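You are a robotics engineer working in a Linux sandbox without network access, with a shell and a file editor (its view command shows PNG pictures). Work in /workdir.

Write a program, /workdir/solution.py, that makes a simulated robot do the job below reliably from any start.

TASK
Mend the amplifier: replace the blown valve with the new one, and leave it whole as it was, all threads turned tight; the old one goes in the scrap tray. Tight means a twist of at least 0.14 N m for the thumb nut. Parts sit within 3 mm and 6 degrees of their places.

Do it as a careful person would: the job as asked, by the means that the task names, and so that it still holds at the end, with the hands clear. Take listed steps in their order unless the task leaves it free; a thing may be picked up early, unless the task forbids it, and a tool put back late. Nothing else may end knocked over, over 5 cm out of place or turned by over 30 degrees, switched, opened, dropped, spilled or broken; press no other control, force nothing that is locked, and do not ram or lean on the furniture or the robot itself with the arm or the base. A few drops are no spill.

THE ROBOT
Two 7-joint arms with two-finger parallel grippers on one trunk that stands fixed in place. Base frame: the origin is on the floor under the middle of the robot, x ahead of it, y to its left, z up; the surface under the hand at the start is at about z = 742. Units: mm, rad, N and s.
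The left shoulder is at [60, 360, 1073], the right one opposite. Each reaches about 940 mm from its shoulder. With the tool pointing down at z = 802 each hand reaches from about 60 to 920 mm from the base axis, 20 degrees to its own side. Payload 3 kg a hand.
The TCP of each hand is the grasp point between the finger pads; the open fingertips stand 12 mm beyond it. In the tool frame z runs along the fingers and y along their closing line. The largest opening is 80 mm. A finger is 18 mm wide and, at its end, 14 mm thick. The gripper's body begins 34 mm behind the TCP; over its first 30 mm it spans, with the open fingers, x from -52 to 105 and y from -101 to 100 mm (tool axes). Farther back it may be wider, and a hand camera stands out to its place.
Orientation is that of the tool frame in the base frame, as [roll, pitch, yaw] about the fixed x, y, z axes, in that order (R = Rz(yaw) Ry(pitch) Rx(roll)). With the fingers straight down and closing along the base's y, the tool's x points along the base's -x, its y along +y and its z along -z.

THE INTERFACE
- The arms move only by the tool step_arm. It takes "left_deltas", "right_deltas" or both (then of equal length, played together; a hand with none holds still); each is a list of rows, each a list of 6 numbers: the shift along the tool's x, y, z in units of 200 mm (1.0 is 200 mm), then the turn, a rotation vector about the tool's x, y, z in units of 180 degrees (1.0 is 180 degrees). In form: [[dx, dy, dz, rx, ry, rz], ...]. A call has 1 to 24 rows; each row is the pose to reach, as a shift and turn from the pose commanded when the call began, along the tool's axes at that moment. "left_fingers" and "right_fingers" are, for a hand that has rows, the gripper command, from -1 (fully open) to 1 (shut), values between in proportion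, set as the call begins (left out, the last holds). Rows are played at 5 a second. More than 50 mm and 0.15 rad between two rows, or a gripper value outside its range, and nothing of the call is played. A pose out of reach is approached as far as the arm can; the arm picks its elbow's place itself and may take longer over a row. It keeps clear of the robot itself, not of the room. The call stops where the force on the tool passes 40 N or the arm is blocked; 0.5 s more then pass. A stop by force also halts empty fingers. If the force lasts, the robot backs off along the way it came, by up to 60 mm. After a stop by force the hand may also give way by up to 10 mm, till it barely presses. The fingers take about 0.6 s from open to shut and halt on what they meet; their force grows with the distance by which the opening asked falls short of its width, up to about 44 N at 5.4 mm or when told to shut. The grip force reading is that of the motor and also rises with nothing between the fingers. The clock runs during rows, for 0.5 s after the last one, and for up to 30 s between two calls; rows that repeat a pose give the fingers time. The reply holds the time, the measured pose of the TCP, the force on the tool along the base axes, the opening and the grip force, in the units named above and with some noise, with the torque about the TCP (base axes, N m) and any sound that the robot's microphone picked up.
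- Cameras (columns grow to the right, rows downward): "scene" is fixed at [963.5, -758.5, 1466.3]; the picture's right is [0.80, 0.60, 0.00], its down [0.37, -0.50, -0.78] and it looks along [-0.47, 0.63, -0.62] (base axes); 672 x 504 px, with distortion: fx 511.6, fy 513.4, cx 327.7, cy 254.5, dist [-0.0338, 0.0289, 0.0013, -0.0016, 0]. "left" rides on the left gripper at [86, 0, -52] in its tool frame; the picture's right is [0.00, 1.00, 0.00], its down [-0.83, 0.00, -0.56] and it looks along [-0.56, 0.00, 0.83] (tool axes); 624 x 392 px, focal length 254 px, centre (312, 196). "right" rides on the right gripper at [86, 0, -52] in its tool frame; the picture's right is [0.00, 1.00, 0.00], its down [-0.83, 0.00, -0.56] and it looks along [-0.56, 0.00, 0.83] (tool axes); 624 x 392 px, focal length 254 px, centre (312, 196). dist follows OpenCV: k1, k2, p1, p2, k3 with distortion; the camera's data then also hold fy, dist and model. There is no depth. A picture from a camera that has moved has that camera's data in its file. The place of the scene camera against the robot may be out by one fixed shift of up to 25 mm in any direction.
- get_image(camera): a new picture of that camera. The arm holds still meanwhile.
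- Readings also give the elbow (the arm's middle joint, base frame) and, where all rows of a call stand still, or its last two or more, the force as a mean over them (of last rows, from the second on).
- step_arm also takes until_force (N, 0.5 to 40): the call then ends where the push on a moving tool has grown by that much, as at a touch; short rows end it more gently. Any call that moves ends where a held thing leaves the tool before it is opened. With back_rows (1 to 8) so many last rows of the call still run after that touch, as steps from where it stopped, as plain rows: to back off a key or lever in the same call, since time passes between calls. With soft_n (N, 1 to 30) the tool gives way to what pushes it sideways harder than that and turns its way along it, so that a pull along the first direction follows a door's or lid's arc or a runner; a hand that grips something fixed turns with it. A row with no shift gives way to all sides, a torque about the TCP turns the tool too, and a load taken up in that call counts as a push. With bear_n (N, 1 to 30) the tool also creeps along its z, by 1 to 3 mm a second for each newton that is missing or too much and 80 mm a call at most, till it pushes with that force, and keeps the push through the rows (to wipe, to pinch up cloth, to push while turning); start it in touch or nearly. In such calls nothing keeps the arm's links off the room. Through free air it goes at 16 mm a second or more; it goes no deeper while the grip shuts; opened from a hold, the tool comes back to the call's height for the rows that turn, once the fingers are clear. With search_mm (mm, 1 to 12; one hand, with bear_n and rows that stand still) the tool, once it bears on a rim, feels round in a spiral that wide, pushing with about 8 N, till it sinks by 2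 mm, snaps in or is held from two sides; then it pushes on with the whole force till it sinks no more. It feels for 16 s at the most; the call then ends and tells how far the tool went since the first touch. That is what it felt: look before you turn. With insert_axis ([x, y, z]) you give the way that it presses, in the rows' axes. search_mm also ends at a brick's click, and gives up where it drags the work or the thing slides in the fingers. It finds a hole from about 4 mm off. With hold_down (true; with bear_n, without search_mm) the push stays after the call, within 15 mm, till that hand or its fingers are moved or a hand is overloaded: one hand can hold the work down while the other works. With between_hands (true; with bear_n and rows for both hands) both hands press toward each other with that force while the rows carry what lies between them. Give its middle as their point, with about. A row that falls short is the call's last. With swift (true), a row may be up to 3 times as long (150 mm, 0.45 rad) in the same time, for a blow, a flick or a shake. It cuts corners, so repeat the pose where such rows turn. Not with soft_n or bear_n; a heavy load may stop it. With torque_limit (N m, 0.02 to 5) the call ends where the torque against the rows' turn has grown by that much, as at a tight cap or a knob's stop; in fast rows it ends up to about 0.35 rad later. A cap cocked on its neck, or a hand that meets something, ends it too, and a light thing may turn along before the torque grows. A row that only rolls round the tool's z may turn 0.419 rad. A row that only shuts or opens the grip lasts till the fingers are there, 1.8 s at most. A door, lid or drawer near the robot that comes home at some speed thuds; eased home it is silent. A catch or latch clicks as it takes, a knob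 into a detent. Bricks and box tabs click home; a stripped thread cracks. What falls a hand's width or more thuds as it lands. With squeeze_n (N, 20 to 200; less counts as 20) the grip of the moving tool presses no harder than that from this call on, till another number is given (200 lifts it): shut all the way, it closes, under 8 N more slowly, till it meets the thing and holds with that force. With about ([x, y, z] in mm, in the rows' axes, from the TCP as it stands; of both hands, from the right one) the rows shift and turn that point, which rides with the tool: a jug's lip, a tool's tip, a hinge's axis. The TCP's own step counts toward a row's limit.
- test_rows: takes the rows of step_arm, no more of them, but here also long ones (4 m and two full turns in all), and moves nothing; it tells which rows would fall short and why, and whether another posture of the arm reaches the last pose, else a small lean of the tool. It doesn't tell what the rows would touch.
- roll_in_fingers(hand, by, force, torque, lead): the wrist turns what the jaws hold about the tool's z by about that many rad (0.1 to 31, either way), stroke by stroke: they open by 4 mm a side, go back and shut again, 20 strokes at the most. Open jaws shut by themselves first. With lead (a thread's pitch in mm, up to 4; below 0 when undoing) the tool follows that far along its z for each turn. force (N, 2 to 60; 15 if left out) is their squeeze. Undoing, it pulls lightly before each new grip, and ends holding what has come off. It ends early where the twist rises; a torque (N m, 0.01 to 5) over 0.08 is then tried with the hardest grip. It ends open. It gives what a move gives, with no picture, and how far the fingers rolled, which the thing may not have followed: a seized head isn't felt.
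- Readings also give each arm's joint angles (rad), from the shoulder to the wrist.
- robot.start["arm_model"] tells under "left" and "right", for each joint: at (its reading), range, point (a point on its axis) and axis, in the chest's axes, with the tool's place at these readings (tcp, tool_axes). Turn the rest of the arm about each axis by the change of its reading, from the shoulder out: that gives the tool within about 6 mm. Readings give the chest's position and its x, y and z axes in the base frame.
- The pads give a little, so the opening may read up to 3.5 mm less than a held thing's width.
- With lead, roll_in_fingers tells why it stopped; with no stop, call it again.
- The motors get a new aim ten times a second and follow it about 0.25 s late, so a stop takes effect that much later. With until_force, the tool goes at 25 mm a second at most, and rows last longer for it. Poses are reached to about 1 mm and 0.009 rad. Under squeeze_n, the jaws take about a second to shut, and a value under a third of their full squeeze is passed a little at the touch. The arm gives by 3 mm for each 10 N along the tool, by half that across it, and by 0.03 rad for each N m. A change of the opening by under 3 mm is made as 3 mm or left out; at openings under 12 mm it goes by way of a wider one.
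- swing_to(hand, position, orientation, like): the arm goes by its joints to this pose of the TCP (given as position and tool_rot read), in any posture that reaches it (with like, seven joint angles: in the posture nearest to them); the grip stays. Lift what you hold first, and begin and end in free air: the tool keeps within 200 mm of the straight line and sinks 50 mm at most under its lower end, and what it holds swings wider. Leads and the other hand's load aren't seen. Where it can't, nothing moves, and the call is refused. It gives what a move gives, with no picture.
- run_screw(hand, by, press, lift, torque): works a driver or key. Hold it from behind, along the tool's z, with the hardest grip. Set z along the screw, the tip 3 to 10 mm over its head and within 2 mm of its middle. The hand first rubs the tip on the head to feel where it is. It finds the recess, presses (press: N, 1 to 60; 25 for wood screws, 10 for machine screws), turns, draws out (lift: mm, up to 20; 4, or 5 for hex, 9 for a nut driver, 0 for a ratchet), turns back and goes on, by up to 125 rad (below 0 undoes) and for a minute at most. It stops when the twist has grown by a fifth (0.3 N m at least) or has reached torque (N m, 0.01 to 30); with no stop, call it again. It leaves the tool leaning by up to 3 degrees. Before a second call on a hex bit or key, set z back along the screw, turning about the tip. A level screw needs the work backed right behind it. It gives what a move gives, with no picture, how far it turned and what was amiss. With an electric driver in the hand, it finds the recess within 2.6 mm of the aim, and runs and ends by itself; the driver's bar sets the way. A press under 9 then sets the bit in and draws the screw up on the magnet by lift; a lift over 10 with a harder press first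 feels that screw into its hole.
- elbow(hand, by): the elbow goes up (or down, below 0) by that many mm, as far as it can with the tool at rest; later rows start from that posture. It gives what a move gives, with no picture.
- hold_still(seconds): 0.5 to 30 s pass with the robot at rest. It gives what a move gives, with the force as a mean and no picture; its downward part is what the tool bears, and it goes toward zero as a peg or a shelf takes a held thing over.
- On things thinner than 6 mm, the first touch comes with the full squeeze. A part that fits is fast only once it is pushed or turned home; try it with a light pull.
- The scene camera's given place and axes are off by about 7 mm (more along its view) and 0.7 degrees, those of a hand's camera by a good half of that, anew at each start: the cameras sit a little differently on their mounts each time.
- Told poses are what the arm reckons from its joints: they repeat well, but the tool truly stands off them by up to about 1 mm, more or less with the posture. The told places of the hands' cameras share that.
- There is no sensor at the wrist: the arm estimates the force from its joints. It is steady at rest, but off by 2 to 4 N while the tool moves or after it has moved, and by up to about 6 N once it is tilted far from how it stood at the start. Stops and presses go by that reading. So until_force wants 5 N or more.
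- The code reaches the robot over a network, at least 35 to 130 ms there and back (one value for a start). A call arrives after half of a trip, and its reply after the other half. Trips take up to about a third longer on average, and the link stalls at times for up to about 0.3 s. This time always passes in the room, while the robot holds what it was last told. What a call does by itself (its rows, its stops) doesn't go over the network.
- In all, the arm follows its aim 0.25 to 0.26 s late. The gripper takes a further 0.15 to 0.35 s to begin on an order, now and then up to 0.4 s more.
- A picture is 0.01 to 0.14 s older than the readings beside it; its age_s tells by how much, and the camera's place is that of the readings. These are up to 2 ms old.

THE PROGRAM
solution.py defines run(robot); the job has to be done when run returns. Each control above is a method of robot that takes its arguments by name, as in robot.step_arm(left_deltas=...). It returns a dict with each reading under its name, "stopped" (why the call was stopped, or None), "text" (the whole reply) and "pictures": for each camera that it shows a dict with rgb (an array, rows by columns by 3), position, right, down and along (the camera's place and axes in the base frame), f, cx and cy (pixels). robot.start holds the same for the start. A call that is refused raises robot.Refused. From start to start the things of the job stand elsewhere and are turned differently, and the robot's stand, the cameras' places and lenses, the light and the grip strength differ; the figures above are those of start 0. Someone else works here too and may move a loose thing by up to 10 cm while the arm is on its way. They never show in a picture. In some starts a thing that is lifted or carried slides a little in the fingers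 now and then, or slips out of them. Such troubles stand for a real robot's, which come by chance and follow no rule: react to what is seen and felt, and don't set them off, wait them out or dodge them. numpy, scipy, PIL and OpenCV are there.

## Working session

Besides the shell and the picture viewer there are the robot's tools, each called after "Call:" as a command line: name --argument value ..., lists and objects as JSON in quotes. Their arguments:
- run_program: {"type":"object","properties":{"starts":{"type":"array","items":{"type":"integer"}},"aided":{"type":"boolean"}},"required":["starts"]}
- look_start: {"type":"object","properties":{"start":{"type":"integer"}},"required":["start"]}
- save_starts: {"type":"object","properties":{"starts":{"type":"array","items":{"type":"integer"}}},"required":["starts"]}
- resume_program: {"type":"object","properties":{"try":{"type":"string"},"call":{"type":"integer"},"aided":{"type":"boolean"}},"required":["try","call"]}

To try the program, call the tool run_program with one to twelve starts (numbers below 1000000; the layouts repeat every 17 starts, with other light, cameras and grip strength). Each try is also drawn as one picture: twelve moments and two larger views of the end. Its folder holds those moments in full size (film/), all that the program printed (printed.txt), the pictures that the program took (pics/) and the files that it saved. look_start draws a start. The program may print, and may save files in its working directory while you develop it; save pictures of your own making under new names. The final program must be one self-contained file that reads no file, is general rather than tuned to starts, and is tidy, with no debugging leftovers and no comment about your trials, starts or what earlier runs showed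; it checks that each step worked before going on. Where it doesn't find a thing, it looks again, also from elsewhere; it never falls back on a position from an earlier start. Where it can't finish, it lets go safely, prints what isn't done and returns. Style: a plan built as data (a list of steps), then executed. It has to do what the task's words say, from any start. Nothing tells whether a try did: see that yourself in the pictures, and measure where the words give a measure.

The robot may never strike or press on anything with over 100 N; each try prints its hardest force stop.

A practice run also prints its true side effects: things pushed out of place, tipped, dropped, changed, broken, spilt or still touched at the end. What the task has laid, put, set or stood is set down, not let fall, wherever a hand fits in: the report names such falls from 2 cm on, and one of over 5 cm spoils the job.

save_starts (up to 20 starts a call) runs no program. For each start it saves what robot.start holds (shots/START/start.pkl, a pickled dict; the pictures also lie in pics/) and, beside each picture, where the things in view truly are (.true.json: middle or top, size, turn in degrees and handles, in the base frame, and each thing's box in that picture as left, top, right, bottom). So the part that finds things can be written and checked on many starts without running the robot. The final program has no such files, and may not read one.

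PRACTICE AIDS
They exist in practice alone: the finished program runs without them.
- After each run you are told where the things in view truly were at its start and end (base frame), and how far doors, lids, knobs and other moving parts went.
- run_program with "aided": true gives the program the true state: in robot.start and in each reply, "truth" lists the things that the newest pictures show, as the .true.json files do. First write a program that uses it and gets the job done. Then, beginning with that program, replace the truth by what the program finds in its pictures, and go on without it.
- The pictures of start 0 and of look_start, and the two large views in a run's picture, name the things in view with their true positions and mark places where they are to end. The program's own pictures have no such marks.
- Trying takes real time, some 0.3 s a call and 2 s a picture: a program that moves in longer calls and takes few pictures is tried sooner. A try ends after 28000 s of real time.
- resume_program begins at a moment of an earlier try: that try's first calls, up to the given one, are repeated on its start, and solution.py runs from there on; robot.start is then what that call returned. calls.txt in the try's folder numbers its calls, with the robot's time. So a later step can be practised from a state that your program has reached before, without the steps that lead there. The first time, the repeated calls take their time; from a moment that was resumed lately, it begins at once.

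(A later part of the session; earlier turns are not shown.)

```bash
cd /workdir; ls; wc -l src/*.py; cat mk.sh
```

```text
dev
mk.sh
pics
runs
shots
solution.py
src
src_v1
src_v2
start0
summ.py
summ2.py
v
  131 src/a_base.py
  511 src/b_see.py
  228 src/c_arm.py
  154 src/d_grips.py
   87 src/dbg.py
   53 src/dbg_watch.py
  293 src/e_work.py
  459 src/f_job.py
 1916 total
#!/bin/bash
# usage: mk.sh [dbg]
cd /workdir
python - "$@" <<'PY'
import sys,glob
s='\n\n'.join(open(f).read().rstrip('\n')+'\n' for f in sorted(glob.glob('src/[a-z]_*.py')))
if len(sys.argv)>1:
    d=open('src/dbg.py').read().replace("exec(open('/workdir/src/dbg_watch.py').read()) if False else None\n#WATCH",open('src/dbg_watch.py').read())
    s+=d
    for f in sys.argv[2:]: s+='\n'+open(f).read()
open('solution.py','w').write(s)
compile(s,'solution.py','exec')
PY
```

```bash
cd /workdir; cat src/a_base.py src/b_see.py
```

```text
"""Replace the blown valve of the amplifier and put the amplifier together again.

Units are mm, rad, N and s in the robot's base frame. The steps of the job are listed in PLAN at the end of the file.
"""
import copy
import itertools
import math
import re
from collections import namedtuple

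import cv2
import numpy as np
from scipy.ndimage import map_coordinates
from scipy.optimize import least_squares
from scipy.spatial.transform import Rotation

X, Y, Z = np.eye(3)
FLAT = np.array([1.0, 1.0, 0.0])
UPRIGHT, LYING, UPSIDE_DOWN = 0.0, math.pi / 2, math.pi
FITTED, HELD, RESTING, LOST = "fitted", "held", "resting", "lost"

# Heights of the working surfaces, and one that clears the other things on the bench.
TABLE, MAT, BOARD, TALLEST = 740.0, 742.0, 750.0, 855.0

# The amplifier. Its frame lies under the socket, with x along the cage's strap and the front towards -y.
DECK, SEATED, STRAP, NUT_TOP, CAGE_TOP = 795.5, 797.0, 887.0, 900.0, 904.0
POST = 62.0
KEY_MARK = np.array([0.0, -32.8, DECK])

# The loose parts. Places on a valve are measured along it from the tip of its spigot.
NUT_HEIGHT, NUT_WIDTH, CAGE_HEIGHT, CAGE_WIDTH, VALVE_LENGTH = 13.0, 22.0, 96.0, 46.0, 89.0
BASE_RADIUS, GLASS_RADIUS, BASE_FROM, BASE_TO = 16.0, 14.5, 14.0, 34.0

# Things on the amplifier to keep clear of, as blocks: the middle of the top, and half the length and the width.
AMP_BLOCKS = [([-52, 0, DECK], [140, 70]), ([0, -77, 780], [88, 8]), ([-99, -41, 849], [12, 12]),
              ([-95, 42, 846], [11, 11]), ([-152, 0, 858], [34, 62]),
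              ([POST, 0, 894], [6, 6]), ([-POST, 0, 894], [6, 6])]
VALVE_BLOCKS = [([0, 0, SEATED + VALVE_LENGTH], [16, 16])]
CAGE_BLOCKS = [([0, 0, CAGE_TOP], [23, 23]), ([0, 0, STRAP], [73, 10])]


class Trouble(Exception):
    """A step did not work out, and has to be taken again."""


# ---------------------------------------------------------------------------------------------------- geometry

def turn(vector):
    return Rotation.from_rotvec(vector).as_matrix()


def turn_of(matrix):
    return Rotation.from_matrix(matrix).as_rotvec()


def norm(vector):
    return np.linalg.norm(vector, axis=-1)


def unit(vector):
    return np.asarray(vector, float) / max(np.linalg.norm(vector), 1e-9)


def wrap(angle):
    return (angle + math.pi) % math.tau - math.pi


def heading(angle):
    return np.array([math.cos(angle), math.sin(angle), 0.0])


def bearing(vector):
    return math.atan2(vector[1], vector[0])


def level(point, z):
    return np.asarray(point, float) * FLAT + Z * z


def down(yaw, lean=0.0):
    """Tool axes with the fingers down and the camera looking towards yaw. A lean takes the wrist back from there."""
    return turn(Z * yaw) @ turn(-Y * lean) @ np.diag([-1.0, 1.0, -1.0])


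def grid(centre, half, cell, yaw=0.0):
    """Level points round a centre; the first index runs along yaw."""
    a, b = (np.arange(-round(h / cell), round(h / cell) + 1) * cell for h in np.broadcast_to(half, 2))
    return centre + a[:, None, None] * heading(yaw) + b[None, :, None] * heading(yaw + math.pi / 2)


def ramp(value, zero, one):
    return np.clip((value - zero) / (one - zero), 0, 1).astype(np.float32)


class Place:
    """Where a thing is, how it is turned about the vertical, and how far its top is tilted that way."""

    def __init__(self, point, yaw=0.0, tilt=UPRIGHT):
        self.point, self.yaw, self.tilt = np.asarray(point, float), float(yaw), tilt
        self.axes = np.array([heading(yaw), heading(yaw + math.pi / 2), Z])

    def __call__(self, local):
        return self.point + np.asarray(local, float) @ self.axes

    def local(self, point):
        return (np.asarray(point, float) - self.point) @ self.axes.T

    def axis(self):
        return self.axes[0] * math.sin(self.tilt) + Z * math.cos(self.tilt)

    def apart(self, points):
        return norm((points - self.point) * FLAT)

    def blocks(self, blocks):
        return [Block(self(top), self.yaw, half, DECK if top[2] > DECK else TABLE) for top, half in blocks]


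class Block(Place):
    """An upright box, given by the middle of its top."""

    def __init__(self, top, yaw, half, foot=TABLE):
        super().__init__(top, yaw)
        self.half, self.foot = np.asarray(half, float), foot

    def depth(self, points):
        """How far inside its sides the points lie."""
        return (self.half - np.abs(self.local(points)[..., :2])).min(-1)

    def corners(self, margin=0.0):
        x, y = self.half + margin
        return self(list(itertools.product((-x, x), (-y, y), (margin, self.foot - self.point[2]))))
# ---------------------------------------------------------------------------------------------------- pictures

GLARE = 200  # a face that is brighter than this has lost its colour


class Camera:
    """A pinhole camera. fix is the shift and the turn, in its own axes, from its told place to its true one."""

    def __init__(self, data, fix):
        u, _, vt = np.linalg.svd(np.array([data["right"], data["down"], data["along"]], float).T)
        self.data = data
        self.axes = u @ vt @ turn(fix[3:])
        self.point = np.asarray(data["position"], float) + u @ vt @ fix[:3]
        self.focal, self.centre = data["f"], np.array([data["cx"], data["cy"]]) - 0.5

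    def pixel(self, points):
        seen = (np.asarray(points, float) - self.point) @ self.axes
        return seen[..., :2] / np.maximum(seen[..., 2:], 1e-3) * self.focal + self.centre

    def ray(self, pixel):
        return self.axes @ np.append((pixel - self.centre) / self.focal, 1.0)

    def slide(self, point, z):
        """The point at height z that shows in the same place of the picture."""
        return self.point + (point - self.point) * (z - self.point[2]) / (point[..., 2:] - self.point[2])

    def sample(self, image, points):
        pixel = np.clip(self.pixel(points), -9, 9999).astype(np.float32)
        return cv2.remap(image, pixel[..., 0], pixel[..., 1], cv2.INTER_LINEAR)


class View(Camera):
    """A picture, with maps (0 to 1) of the materials that it shows. gain takes out the camera's colour cast."""

    def __init__(self, data, fix, gain=1.0):
        super().__init__(data, fix)
        self.rgb = (data["rgb"] * gain).astype(np.float32)
        self.light = self.rgb.mean(2)
        r, g, b = cv2.split(np.log(cv2.GaussianBlur(self.rgb, (0, 0), 0.8) + 4))
        warm, yellow = r - g, g - b
        self.open = np.ones_like(self.light)
        self.open[int(self.centre[1] + 0.21 * self.focal):] = 0  # the rows that the hand's own fingers stand in
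        self.green = self.open * ramp(warm, -0.15, -0.3) * ramp(yellow, 0.1, 0.2)
        red = self.open * ramp(warm - yellow, 0.3, 0.5)
        self.red = filled(red.copy())
        self.on_red = self.red - red
        self.plywood = self.open * ramp(yellow - warm, 0.02, 0.1) * ramp(warm, 0.04, 0.12) * ramp(yellow, 0.22, 0.32)
        self.table = self.open * ramp(np.hypot(warm - 0.35, (yellow - 0.32) * 0.8), 0.2, 0.14)
        self.table *= ramp(yellow - warm, 0.17, 0.11)
        self.brass = ramp(yellow - warm, 0.33, 0.55) * ramp(warm, 0.0, 0.15)
        self.grey = ramp(np.hypot(warm - 0.03, yellow - 0.07), 0.4, 0.14)
        self.steel = self.open * self.grey
        self.dark = self.steel * ramp(self.light / np.median(self.light), 1.5, 0.95)

    def shows(self, material, points):
        points = np.asarray(points, float)
        return self.sample(getattr(self, material), points.reshape(len(points), -1, 3)).reshape(points.shape[:-1])

    def blank(self, material, corners):
        """Wipe the body with these corners out of a material's map."""
        if np.all((corners - self.point) @ self.axes[:, 2] > 10):
            cv2.fillConvexPoly(getattr(self, material), cv2.convexHull(self.pixel(corners).astype(np.int32)), 0)

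    def balance(self):
        """The gain that gives the green mat its usual colour."""
        mat = self.rgb[self.green > 0.9]
        if len(mat) < 3000:
            return 1.0
        r, g, b = np.median(mat, 0) + 4
        return np.clip([math.exp(-0.48) * g / r, 1.0, math.exp(-0.37) * g / b], 0.85, 1.18)


def filled(image):
    """The map with the hollows of its blobs filled in."""
    for outline in cv2.findContours((image > 0.5).astype(np.uint8), cv2.RETR_EXTERNAL, cv2.CHAIN_APPROX_SIMPLE)[0]:
        cv2.fillConvexPoly(image, cv2.convexHull(outline), 1.0)
    return image


def read(image, pixels):
    return map_coordinates(image, [pixels[..., 1], pixels[..., 0]], order=1, mode="nearest")


def likeness(patch, pattern, mask=None):
    score = cv2.matchTemplate(patch, pattern, cv2.TM_CCOEFF_NORMED, mask=mask)
    return np.where(np.abs(score) <= 1.01, score, 0)


def summit(score):
    """Where a map is highest, in cells from its middle, and its value there."""
    i, j = np.unravel_index(score.argmax(), score.shape)
    if not (0 < i < score.shape[0] - 1 and 0 < j < score.shape[1] - 1):
        return np.zeros(3), 0.0
    di, dj = ((a - c) / (2 * (a - 2 * b + c) - 1e-9) for a, b, c in (score[i - 1:i + 2, j], score[i, j - 1:j + 2]))
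    return np.array([i + di - score.shape[0] // 2, j + dj - score.shape[1] // 2, 0.0]), float(score[i, j])


def best(fits):
    """The pair (place, score) with the highest score."""
    return max(fits, key=lambda fit: fit[1])


def find_mark(view, place, mark, reach, cell=0.25, image=None):
    """Look round place for a mark (radius, drawing) on a level face. Gives its place and the correlation."""
    radius, drawing = mark
    x, y, _ = np.moveaxis(grid(0, radius, cell), -1, 0)
    blur = 0.7 * norm(place.point - view.point) / view.focal / cell
    pattern = cv2.GaussianBlur(drawing(x, y).astype(np.float32), (0, 0), blur)
    patch = view.sample(view.light if image is None else image,
                        grid(place.point, round(radius / cell) * cell + reach, cell, place.yaw))
    shift, score = summit(likeness(patch, pattern, (np.hypot(x, y) <= radius).astype(np.float32)))
    return Place(place(shift * cell), place.yaw), score


DOTS = np.array([0 * X] + [13.0 * heading(math.pi / 8 + k * math.pi / 4) for k in range(8)])
ONE_DOT = 4.5, lambda x, y: np.hypot(x, y) > 2.25
ALL_DOTS = 19.0, lambda x, y: sum(np.hypot(x - a, y - b) < 2.25 for a, b, _ in DOTS) == 0
NEAR_DOTS = 13.0, lambda x, y: ALL_DOTS[1](x - 6, y)
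NUT_HOLE = 8.0, lambda x, y: np.hypot(x, y) > 3.0
TRIANGLE = 11.0, lambda x, y: (y > -3.67) & (np.abs(x) < (7.33 - y) / 2)


def nut_shape(x, y, z):
    return (np.abs(z) < NUT_HEIGHT / 2) & (np.hypot(x, y) < np.where(z > -2.5, 11, 7.5))


def valve_shape(x, y, z, dome=0.8):
    along, out = z + VALVE_LENGTH / 2, np.hypot(x, y)
    glass = np.hypot(np.maximum(along - (VALVE_LENGTH - GLASS_RADIUS), 0), out) < GLASS_RADIUS
    return np.max([0.6 * ((along > 2) & (along <= BASE_FROM) & (out < 9)),
                   1.0 * ((along > BASE_FROM) & (along <= BASE_TO) & (out < BASE_RADIUS)),
                   0.3 * ((along > BASE_TO) & glass),
                   0.9 * ((along > 39) & (along < 70) & (out < 8)),
                   dome * ((along > 73) & glass)], 0)


def cage_shape(x, y, z):
    under, inside = CAGE_HEIGHT / 2 - z, (np.abs(z) < CAGE_HEIGHT / 2) & (np.hypot(x, y) < CAGE_WIDTH / 2)
    strap = (np.abs(under - 19) < 4.5) & (np.abs(x) < 10) & (np.abs(y) < 73)
    return np.maximum(inside * np.where(under < 22, 1.0, 0.5), strap)


def tray_shape(x, y, z):
    return np.hypot(np.maximum(np.abs(x) - 50, 0), np.maximum(np.abs(y) - 32.5, 0)) < 10


# A kind of loose thing: the material map that shows it, its half sizes, the radius of the room that it needs, its
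# density in that map, and the ways that it can rest, each a tilt with the range of turns that look different.
Kind = namedtuple("Kind", "name material half room shape stances")
NUT = Kind("thumb nut", "brass", (11, 11, 6.5), 17, nut_shape, [(UPRIGHT, 0), (LYING, 360)])
NEW_VALVE = Kind("new valve", "dark", (16, 16, 44.5), 45, valve_shape, [(LYING, 360)])
OLD_VALVE = NEW_VALVE._replace(name="blown valve", shape=lambda x, y, z: valve_shape(x, y, z, 0.0))
CAGE = Kind("cage", "steel", (23, 73, 48), 28, cage_shape, [(UPRIGHT, 180), (LYING, 360)])
TRAY = Kind("scrap tray", "red", (60, 42.5, 12), 70, tray_shape, [(UPRIGHT, 180)])


def half_sizes(kind, tilt):
    return np.array(kind.half[::-1] if abs(tilt - LYING) < 0.7 else kind.half)


def find_solid(views, kind, place, reach, cell):
    """Shift place, by up to reach, to where the part's outline fits the views best. Also gives the correlation."""
    half, scores = half_sizes(kind, place.tilt), []
    for view in views:
        slant = place.local(view.point)
        slant = slant / slant[2]
        size = np.round((half[:2] + np.abs(slant[:2]) * half[2] + 6) / cell) * cell
        layers = grid(0, size, cell) + slant * half[2] * np.linspace(-0.98, 0.98, 13)[:, None, None, None]
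        pattern = kind.shape(*np.moveaxis(layers @ turn(Y * place.tilt), -1, 0)).max(0).astype(np.float32)
        patch = view.shows(kind.material, grid(place.point, size + round(reach / cell) * cell, cell, place.yaw))
        scores.append(likeness(patch, cv2.GaussianBlur(pattern, (0, 0), 1.0)))
    shift, score = summit(np.sort(scores, 0)[len(views) // 3:].mean(0))  # something may hide it in one view of three
    return Place(place(shift * cell), place.yaw, place.tilt), score


def fit_part(views, kind, point, floor, raised=(0.0,)):
    """The part's middle and stance near point, resting on floor or so much over it. Also gives the correlation."""
    cell, fits = min(kind.half[0] / 8, 2.0), []
    for (tilt, spread), up in itertools.product(kind.stances, raised):
        middle = level(point, floor + up + half_sizes(kind, tilt)[2])
        rough, _ = best(find_solid(views, kind, Place(middle, yaw, tilt), 15 * cell, cell)
                        for yaw in np.radians(range(0, spread + 1, 12)))
        place, score = best(find_solid(views, kind, Place(rough.point, rough.yaw + more, tilt), 3 * cell, cell / 2)
                            for more in np.radians(range(-10, 11, 2) if spread else [0]))
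        fits.append((place, score - 0.002 * up))
    return best(fits)


def peaks(image, radius, count):
    """The cells of the strongest blobs of about this radius."""
    image = cv2.GaussianBlur(image, (0, 0), radius / 1.5)
    for _ in range(count):
        cell = np.unravel_index(image.argmax(), image.shape)
        if image[cell] < 0.15:
            return
        yield cell
        cv2.circle(image, (int(cell[1]), int(cell[0])), int(2 * radius), 0, -1)


def pad_edges():
    """Points on the outline of the two open finger pads in the tool frame, with each edge's direction and outer side."""
    near, far, root, tip, back = 7.1, -12.7, -3.4, 11.1, 51.0
    edges = (([near, 44, tip], [near, back - 1.5, tip], Z), ([near, back, tip - 3], [near, back, root + 3], Y),
             ([near - 3, back, root], [far + 3, back, root], Y), ([far, back - 1.5, root], [far, 44, root], -X))
    rows = []
    for side in (1, -1):
        for edge in edges:
            a, b, outward = np.array(edge) * [1, side, 1]
< truncated lines 340-385 >
...s in clues:
            for spot in spots:
                i, j = margin + np.round(turn(Z * yaw)[:2, :2] @ spot / cell).astype(int)
                total = total + weight / len(spots) * image[i:i - 2 * margin, j:j - 2 * margin]
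        cells = np.unravel_index(total.argmax(), total.shape)
        found.append((total.max(), Place(centre + np.r_[np.array(cells) * cell - half, 0], yaw)))
    for score, amp in sorted(found, key=lambda item: -item[0])[:5]:
        mark, match = find_mark(view, Place(amp(KEY_MARK), amp.yaw), TRIANGLE, 20, 0.5)
        if score > 1.2 and match > 0.65:
            turned = [Place(Place(mark.point, amp.yaw + more)(-KEY_MARK), amp.yaw + more)
                      for more in np.radians(np.arange(-12, 12.1, 0.5))]
            shafts = np.array([[side * POST, 0, z] for side in (1, -1) for z in range(805, 880, 5)])
            brass = cv2.GaussianBlur(view.brass, (0, 0), 2)
            return max(turned, key=lambda place: read(brass, view.pixel(place(shafts))).mean())
    return None


def find_dots(view, place, reach):
    """The dots on the cage's top near place, allowing for a camera that is nearer or farther than told."""
    return best(find_mark(view, Place(view.slide(place.point, place.point[2] + up), place.yaw), ALL_DOTS, reach, 0.5)
                for up in (0, -4, 4))


def amp_sightings(view, amp):
    """Pairs of a point of the closed amplifier and its pixel."""
    top, score = find_dots(view, Place(amp(Z * CAGE_TOP), amp.yaw), 16)
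    if score < 0.7:
        return []
    marks = [(dot + Z * CAGE_TOP, ONE_DOT, 2, 0.75, view.light) for dot in DOTS]
    marks += [(X * side * POST + Z * NUT_TOP, NUT_HOLE, 8, 0.9, view.rgb[..., 0].copy()) for side in (1, -1)]
    marks += [(KEY_MARK, TRIANGLE, 8, 0.8, view.light)]
    pairs = []
    for point, mark, reach, least, image in marks:
        place, score = find_mark(view, Place(top(point - Z * CAGE_TOP), amp.yaw), mark, reach, image=image)
        if score > least:
            pairs.append((point, view.pixel(place.point)))
    return pairs


def fit_amp(sightings, amp, fix):
    """Refine the amplifier's place and the camera's fix by [(picture, pairs)]. Also gives the misfit in pixels."""
    def misfit(x):
        place = Place([x[6], x[7], 0], x[8])
        off = [Camera(data, x[:6]).pixel(place([p for p, _ in pairs])) - [q for _, q in pairs]
               for data, pairs in sightings if pairs]
        return np.r_[np.concatenate(off).ravel() / 0.4, (x[:6] - fix) / [2, 2, 2, 0.006, 0.006, 0.006]]

    fit = least_squares(misfit, np.r_[fix, amp.point[:2], amp.yaw], loss="soft_l1", x_scale="jac")
    count = 2 * sum(len(pairs) for _, pairs in sightings)
    return Place([*fit.x[6:8], 0], fit.x[8]), fit.x[:6], 0.4 * math.sqrt(np.mean(fit.fun[:count] ** 2))


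def fit_nut(view, point, reach=8):
    """The top of a nut that lies flat near point. If it is upside down, its hub shows on the face round the hole."""
    hole, match = find_mark(view, Place(point), NUT_HOLE, reach, image=view.rgb[..., 0].copy())
    near_side = bearing(view.point - hole.point) + np.radians(range(-45, 46, 15))
    face = hole([[out * heading(angle) for out in np.arange(4.5, 9.6, 0.5)] for angle in near_side])
    light = view.sample(view.light, face) + 8
    uneven = np.median(np.abs(np.log(light / np.median(light, 1, keepdims=True))).max(1))
    brass = np.maximum(view.shows("brass", face), light > GLARE).mean() > 0.5
    return Place(hole.point, 0.0, UPSIDE_DOWN if uneven > 0.11 else UPRIGHT), match * brass


def fit_cage(view, point):
    """The top of the cage standing near point, turned across its strap one way or the other."""
    top, score = best(find_mark(view, Place(point, yaw), ALL_DOTS, 30, 0.5) for yaw in np.radians(range(0, 45, 5)))
    arm = np.array([[x, y, STRAP - CAGE_TOP] for y in (-54, -46, -38, 38, 46, 54) for x in (-5, 0, 5)])
    beside = np.array([[x, y, STRAP - CAGE_TOP] for y in (-66, -54, 54, 66) for x in (-14, 14)])
    grey = cv2.GaussianBlur(view.grey, (0, 0), 1.5)
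    turned = [Place(top.point, top.yaw + k * math.pi / 4 + more)
              for k in range(4) for more in np.radians(np.arange(-5, 5.1, 0.5))]
    return max(turned, key=lambda place: read(grey, view.pixel(place(arm))).mean()
               - read(grey, view.pixel(place(beside))).mean()), score


def align(views, fits):
    """Shift the views till their fits of one thing agree: the camera's error turns with the hand. Gives the point."""
    good = [(view, place.point) for view, (place, score) in zip(views, fits) if score > 0.5]
    rows, seen = [[0, 0, 0.2, 0], [0, 0, 0, 0.2]], [0, 0]
    for view, point in good or [(views[0], fits[0][0].point)]:
        x, y, _ = unit((point - view.point) * FLAT)
        rows, seen = rows + [[1, 0, x, -y], [0, 1, y, x]], seen + list(point[:2])
    common = np.r_[np.linalg.lstsq(np.array(rows), np.array(seen), rcond=None)[0][:2], fits[0][0].point[2]]
    for view, point in good:
        view.point = view.point + common - point
    return common


def fit_loose(views, kind, point, floor, raised):
    """The middle and stance of a part near point, from three close views. Also gives the correlation."""
    place, _ = fit_part(views, kind, point, floor, raised)
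    floor = place.point[2] - half_sizes(kind, place.tilt)[2]
    if kind in (NUT, CAGE):
        top = level(place.point, floor + 2 * kind.half[2])
        fits = [fit_nut(view, top) if kind is NUT else fit_cage(view, top) for view in views]
        good = [fit for fit in fits if fit[1] > 0.75]
        if len(good) > 1:
            tilt = UPSIDE_DOWN if sum(face.tilt == UPSIDE_DOWN for face, _ in good) > len(good) / 2 else UPRIGHT
            return Place(align(views, fits) - Z * kind.half[2], best(good)[0].yaw, tilt), best(good)[1]
        kind = kind._replace(stances=[(LYING, 360)])
        place, _ = fit_part(views, kind, place.point, floor)
    point = align(views, [find_solid([view], kind, place, 10, 1.0) for view in views])
    return fit_part(views, kind, point, floor)


def fit_held_cage(view, top):
    """How far the cage's top stands above and is turned from top. The fingers centre it, but let it slide and turn."""
    dots, score = find_mark(view, Place(top(-6 * X), top.yaw), NEAR_DOTS, 18, 0.5)
    if score < 0.55:
        raise Trouble("I cannot make out the cage in the fingers")
    camera, seen = top.local(view.point), top.local(dots.point)
    above = camera[2] * (seen[0] + 6) / (seen[0] - camera[0])
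    middle = view.slide(dots.point, top.point[2] + above) + 6 * top.axes[0]
    sides = np.array([[[x, side * (10 + out), STRAP - CAGE_TOP] for x in range(-68, -40) for side in (1, -1)]
                      for out in (-0.6, 0.6)])
    turns = np.radians(np.arange(-10, 10.1, 0.1))
    steps = [norm(np.diff(np.log(view.sample(view.rgb, Place(middle, top.yaw + more)(sides)) + 10), axis=0))
             for more in turns]
    sharpness = np.sqrt(np.percentile(np.reshape(steps, (len(turns), -1, 2)), 35, axis=1)).sum(1)
    return above, turns[np.convolve(sharpness, np.hanning(9), "same").argmax()]


class Landmarks:
    """Patches of the amplifier's deck from one picture, by which later pictures tell how far it has moved."""

    SPOTS = np.array([KEY_MARK, [80, -62, DECK], [12, -70, DECK], [-28, -70, DECK], [-70, -70, DECK],
                      [-125, -55, DECK], [-180, -62, DECK]])
    HALF, CELL = 13, 0.5

    def __init__(self, view, amp):
        self.patches = [view.sample(view.light, grid(amp(spot), self.HALF, self.CELL, amp.yaw)) for spot in self.SPOTS]

    def follow(self, view, amp, reach=9):
        """The amplifier's place now, or None if it is not near amp."""
        pairs = []
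        for spot, patch in zip(self.SPOTS, self.patches):
            area = view.sample(view.light, grid(amp(spot), self.HALF + reach, self.CELL, amp.yaw))
            shift, score = summit(likeness(area, patch))
            if score > 0.8:
                pairs.append((spot, amp(spot + shift * self.CELL)))
        if len(pairs) < 3:
            return None
        spots, seen = np.moveaxis(np.array(pairs), 1, 0)
        fit = least_squares(lambda x: (Place([x[0], x[1], 0], x[2])(spots) - seen)[:, :2].ravel(),
                            np.r_[amp.point[:2], amp.yaw], loss="soft_l1", f_scale=0.15, x_scale="jac")
        return Place([*fit.x[:2], 0], fit.x[2]) if np.median(np.abs(fit.fun)) < 0.5 else None


class Stripe:
    """The white stripe on the base of a valve whose spigot is near tip and whose top lies along axis."""

    def __init__(self, view, tip, axis):
        towards = view.point - tip - axis * ((view.point - tip) @ axis)
        front, across = unit(towards), np.cross(axis, unit(towards))
        image = np.log(cv2.GaussianBlur(view.light, (0, 0), 0.6) + 10)

        def skin(angle, along, aside, radius=BASE_RADIUS):
            out = np.cos(angle)[..., None] * front + np.sin(angle)[..., None] * across
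            return read(image, view.pixel(tip + axis * along[..., None] + across * aside[..., None] + radius * out))

        edge = math.acos(BASE_RADIUS / norm(towards))
        asides = np.arange(-5, 5.01, 0.1)
        aside, along, angle = np.meshgrid(asides, np.arange(18.0, 30.1), [-edge, edge], indexing="ij")
        step = skin(angle, along, aside, BASE_RADIUS + 0.8) - skin(angle, along, aside, BASE_RADIUS - 0.8)
        self.aside = asides[(np.median(step, 1).sum(1) - 0.08 * asides ** 2).argmax()]

        angles, alongs = np.radians(np.arange(-88, 89.0)), np.arange(4, 44.1, 0.5)
        angle, along = np.meshgrid(angles, alongs, indexing="ij")
        flat = skin(angle, along, np.array(self.aside))
        ridge = flat[16:-16] - np.maximum(flat[:-32], flat[32:])
        ridge = cv2.blur(ridge, (1, 7))
        line = np.sort(np.lib.stride_tricks.sliding_window_view(ridge, 27, axis=1), axis=2)[..., :20].mean(2)
        i, j = np.unravel_index(line.argmax(), line.shape)
        self.score = float(line[i, j])
        near = slice(max(i - 8, 0), i + 9)
        weight = np.maximum(line[near, j] - self.score / 2, 1e-9)
        self.angle = float(angles[16:-16][near] @ weight / weight.sum())
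        self.direction = math.cos(self.angle) * front + math.sin(self.angle) * across
        weight = np.maximum(line[i] - self.score * 0.7, 1e-9)
        self.along = float(alongs[13:-13] @ weight / weight.sum()) - (BASE_FROM + BASE_TO) / 2
        self.offset = across * self.aside


class Bench:
    """The mat, the job board on it, the leaflets behind it, and the bare surfaces that the first pictures show."""

    CELL, MIDDLE, HALF = 3.0, np.array([540.0, -150.0, 0.0]), np.array([360.0, 840.0])

    def __init__(self, views, chassis):
        self.views = views
        self.points = grid(self.MIDDLE, self.HALF, self.CELL)
        self.mat = self.sheet(self.seen("green", level(self.points, MAT)), 150, MAT)
        if self.mat is None or self.mat.half.min() < 100:
            raise Trouble("I cannot see the mat")
        plywood = self.seen("plywood", level(self.points, BOARD)) & (self.mat.depth(self.points) > 3)
        self.board = self.sheet(plywood, 1500, BOARD)
        self.back = self.mat.corners()[:, 0].max()
        ys, beside = np.arange(-900.0, 900.0, 5.0), chassis.corners()[:, 1]
        hidden = ys[~self.seen("table", [[self.back + 30, y, TABLE] for y in ys])]
        self.gap = (min(hidden[hidden < beside.min() - 5].max(initial=-900) + 15, beside.min()),
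                    max(hidden[hidden > beside.max() + 5].min(initial=900) - 15, beside.max()))

    def seen(self, material, points):
        return np.max([view.shows(material, points) for view in self.views], 0) > 0.5

    def bare(self, points, views):
        """Whether any of the views shows the bench's own surface behind each point."""
        shown = []
        for view in views:
            on_board = self.board is not None and self.board.depth(view.slide(points, BOARD)) > -8
            shown += [view.shows("green", points), view.shows("table", points), view.shows("plywood", points) * on_board]
        return np.max(shown, 0) > 0.5

    def was_bare(self, place):
        points = grid(place.point * FLAT, 9, 3.0)
        return self.bare(points + Z * self.height(points)[..., None], self.views).mean() > 0.8

    def sheet(self, mask, least, z):
        """The rectangle round the blobs of mask that have at least so many cells; or None."""
        mask = cv2.morphologyEx(mask.astype(np.uint8), cv2.MORPH_OPEN, np.ones((5, 5), np.uint8))
        _, labels, stats, _ = cv2.connectedComponentsWithStats(mask, connectivity=4)
        points = self.points[(mask > 0) & (stats[labels, cv2.CC_STAT_AREA] >= least)]
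        if len(points) == 0:
            return None
        middle, size, angle = cv2.minAreaRect(points[:, :2].astype(np.float32))
        return Block([*middle, z], math.radians(angle), np.array(size) / 2)

    def height(self, points):
        on_board = self.board is not None and self.board.depth(points) > 0
        return np.where(on_board, BOARD, np.where(self.mat.depth(points) > 0, MAT, TABLE))

    def room(self):
        """For each cell: how far it is to the edge of its own surface, and to anything that is not bare."""
        height, bare = self.height(self.points), 0
        edge = np.min([np.abs(sheet.depth(self.points)) for sheet in (self.mat, self.board) if sheet], 0)
        for view in self.views:
            shown = [(view.shows(material, level(self.points, z)) > 0.5) & (height == z)
                     for material, z in (("table", TABLE), ("green", MAT), ("plywood", BOARD))]
            bare = bare | cv2.erode(np.any(shown + [edge < 9], 0).astype(np.uint8), np.ones((5, 5), np.uint8))
        return edge - 4, (cv2.distanceTransform(np.pad(bare, 1), cv2.DIST_L2, 5)[1:-1, 1:-1] + 1) * self.CELL

    def empty(self, points, views):
        """Whether bare surface shows behind each point, or it is higher than the things that may stand there."""
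        highest = np.where(self.mat.depth(points) > -10, BOARD + 2 * BASE_RADIUS + 3, TALLEST)
        return self.bare(points, views) | (points[..., 2] > highest)

    def before_leaflets(self, points):
        """Whether each point keeps clear of the leaflets, which lean back from just behind the mat."""
        x, y, z = np.moveaxis(points, -1, 0)
        return (x < self.back + 0.45 * (z - TABLE)) | ((self.gap[0] < y) & (y < self.gap[1])) | (z > 1020)

    def lay(self, place):
        """The place of a lying valve, sloping as the surfaces under it make it."""
        along = np.arange(BASE_FROM, VALVE_LENGTH - GLASS_RADIUS)
        least = np.where(along <= BASE_TO, 0, GLASS_RADIUS - BASE_RADIUS) - self.height(place.point)
        along, slopes = along - VALVE_LENGTH / 2, np.linspace(-0.3, 0.3, 61)
        rests = (least + self.height(place(np.outer(along, X))) - slopes[:, None] * along).max(1)
        return Place(place(Z * rests.min()), place.yaw, LYING - math.atan(slopes[rests.argmin()]))
```

```bash
cd /workdir; sed -n 200,262p src/b_see.py
```

```text
def pad_edges():
    """Points on the outline of the two open finger pads in the tool frame, with each edge's direction and outer side."""
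    near, far, root, tip, back = 7.1, -12.7, -3.4, 11.1, 51.0
    edges = (([near, 44, tip], [near, back - 1.5, tip], Z), ([near, back, tip - 3], [near, back, root + 3], Y),
             ([near - 3, back, root], [far + 3, back, root], Y), ([far, back - 1.5, root], [far, 44, root], -X))
    rows = []
    for side in (1, -1):
        for edge in edges:
            a, b, outward = np.array(edge) * [1, side, 1]
            rows += [(a + (b - a) * t, unit(b - a), outward) for t in np.linspace(0, 1, 6)]
    return np.moveaxis(np.array(rows), 1, 0)


def fit_pads(mount):
    """The fix of a hand's camera, from a picture of the open fingers that gives its place in the tool frame."""
    view, (points, along, outward) = View(mount, np.zeros(6)), pad_edges()
    middle = view.pixel(points)
    tangent = view.pixel(points + along) - middle
    across = tangent[:, ::-1] * [1, -1] / norm(tangent)[:, None]
    across *= np.sign(((view.pixel(points + outward) - middle) * across).sum(1))[:, None]
    shift, image = np.zeros(3), np.log(view.light + 8)
    for span, step, gap in ((16, 1.0, 2.5), (1, 0.25, 1.5)):
        line = np.arange(-span, span + step / 2, step)
        shifts = shift + np.stack(np.meshgrid(line, line, line), -1).reshape(-1, 3)
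        pixels, side = view.pixel(points[::2] - (shifts @ view.axes.T)[:, None]), across[::2] * gap
        shift = shifts[np.clip(read(image, pixels + side) - read(image, pixels - side), -0.3, 0.6).mean(1).argmax()]
    pixels, steps = view.pixel(points - view.axes @ shift), np.arange(-3.5, 3.6, 0.25)
    profile = read(view.light, pixels[:, None] + steps[:, None] * across[:, None])
    rise, clear = np.maximum(np.diff(profile), 0) ** 2, profile[:, -1] > profile[:, 0] * 1.3
    edges = pixels + across * (rise @ (steps[1:] - 0.125) / (rise.sum(1) + 1e-9))[:, None]

    def misfit(fix):
        off = ((Camera(mount, fix).pixel(points) - edges) * across).sum(1)
        return np.r_[off * clear / 1.2, fix / [4, 4, 4, 0.006, 0.006, 0.006]]

    return least_squares(misfit, np.r_[shift, 0, 0, 0], loss="soft_l1", x_scale="jac").x


def find_amp(view):
    """The amplifier's rough place, from its brass posts, grey deck, dark transformers and key mark; or None."""
    cell, margin, centre, half = 3.0, 70, np.array([760.0, view.point[1], 0.0]), np.array([240.0, 450.0])

    def layer(image, z):
        return view.sample(image, grid(level(centre, z), half + margin * cell, cell))

    posts = np.mean([layer(view.brass, z) for z in (820, 835, 850, 865)], 0)
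    posts -= cv2.blur(posts, (13, 13))
    clues = [(posts, 2.0, [(POST, 0), (-POST, 0)]),
             (layer(view.grey, DECK), 1.0, [(x, -56) for x in (-50, -10, 30, 72)] + [(72, -20), (-30, -30)]),
             (layer(view.dark, 845), 0.5, [(-150, 25), (-150, -35)]),
             (layer(view.grey, DECK), -0.5, [(105, -50), (105, 0), (105, 40)])]
    found = []
    for yaw in np.radians(np.arange(-180, 1, 3)):
        total = 0
        for image, weight, spots in clues:
            for spot in spots:
                i, j = margin + np.round(turn(Z * yaw)[:2, :2] @ spot / cell).astype(int)
                total = total + weight / len(spots) * image[i:i - 2 * margin, j:j - 2 * margin]
        cells = np.unravel_index(total.argmax(), total.shape)
        found.append((total.max(), Place(centre + np.r_[np.array(cells) * cell - half, 0], yaw)))
    for score, amp in sorted(found, key=lambda item: -item[0])[:5]:
        mark, match = find_mark(view, Place(amp(KEY_MARK), amp.yaw), TRIANGLE, 20, 0.5)
        if score > 1.2 and match > 0.65:
```

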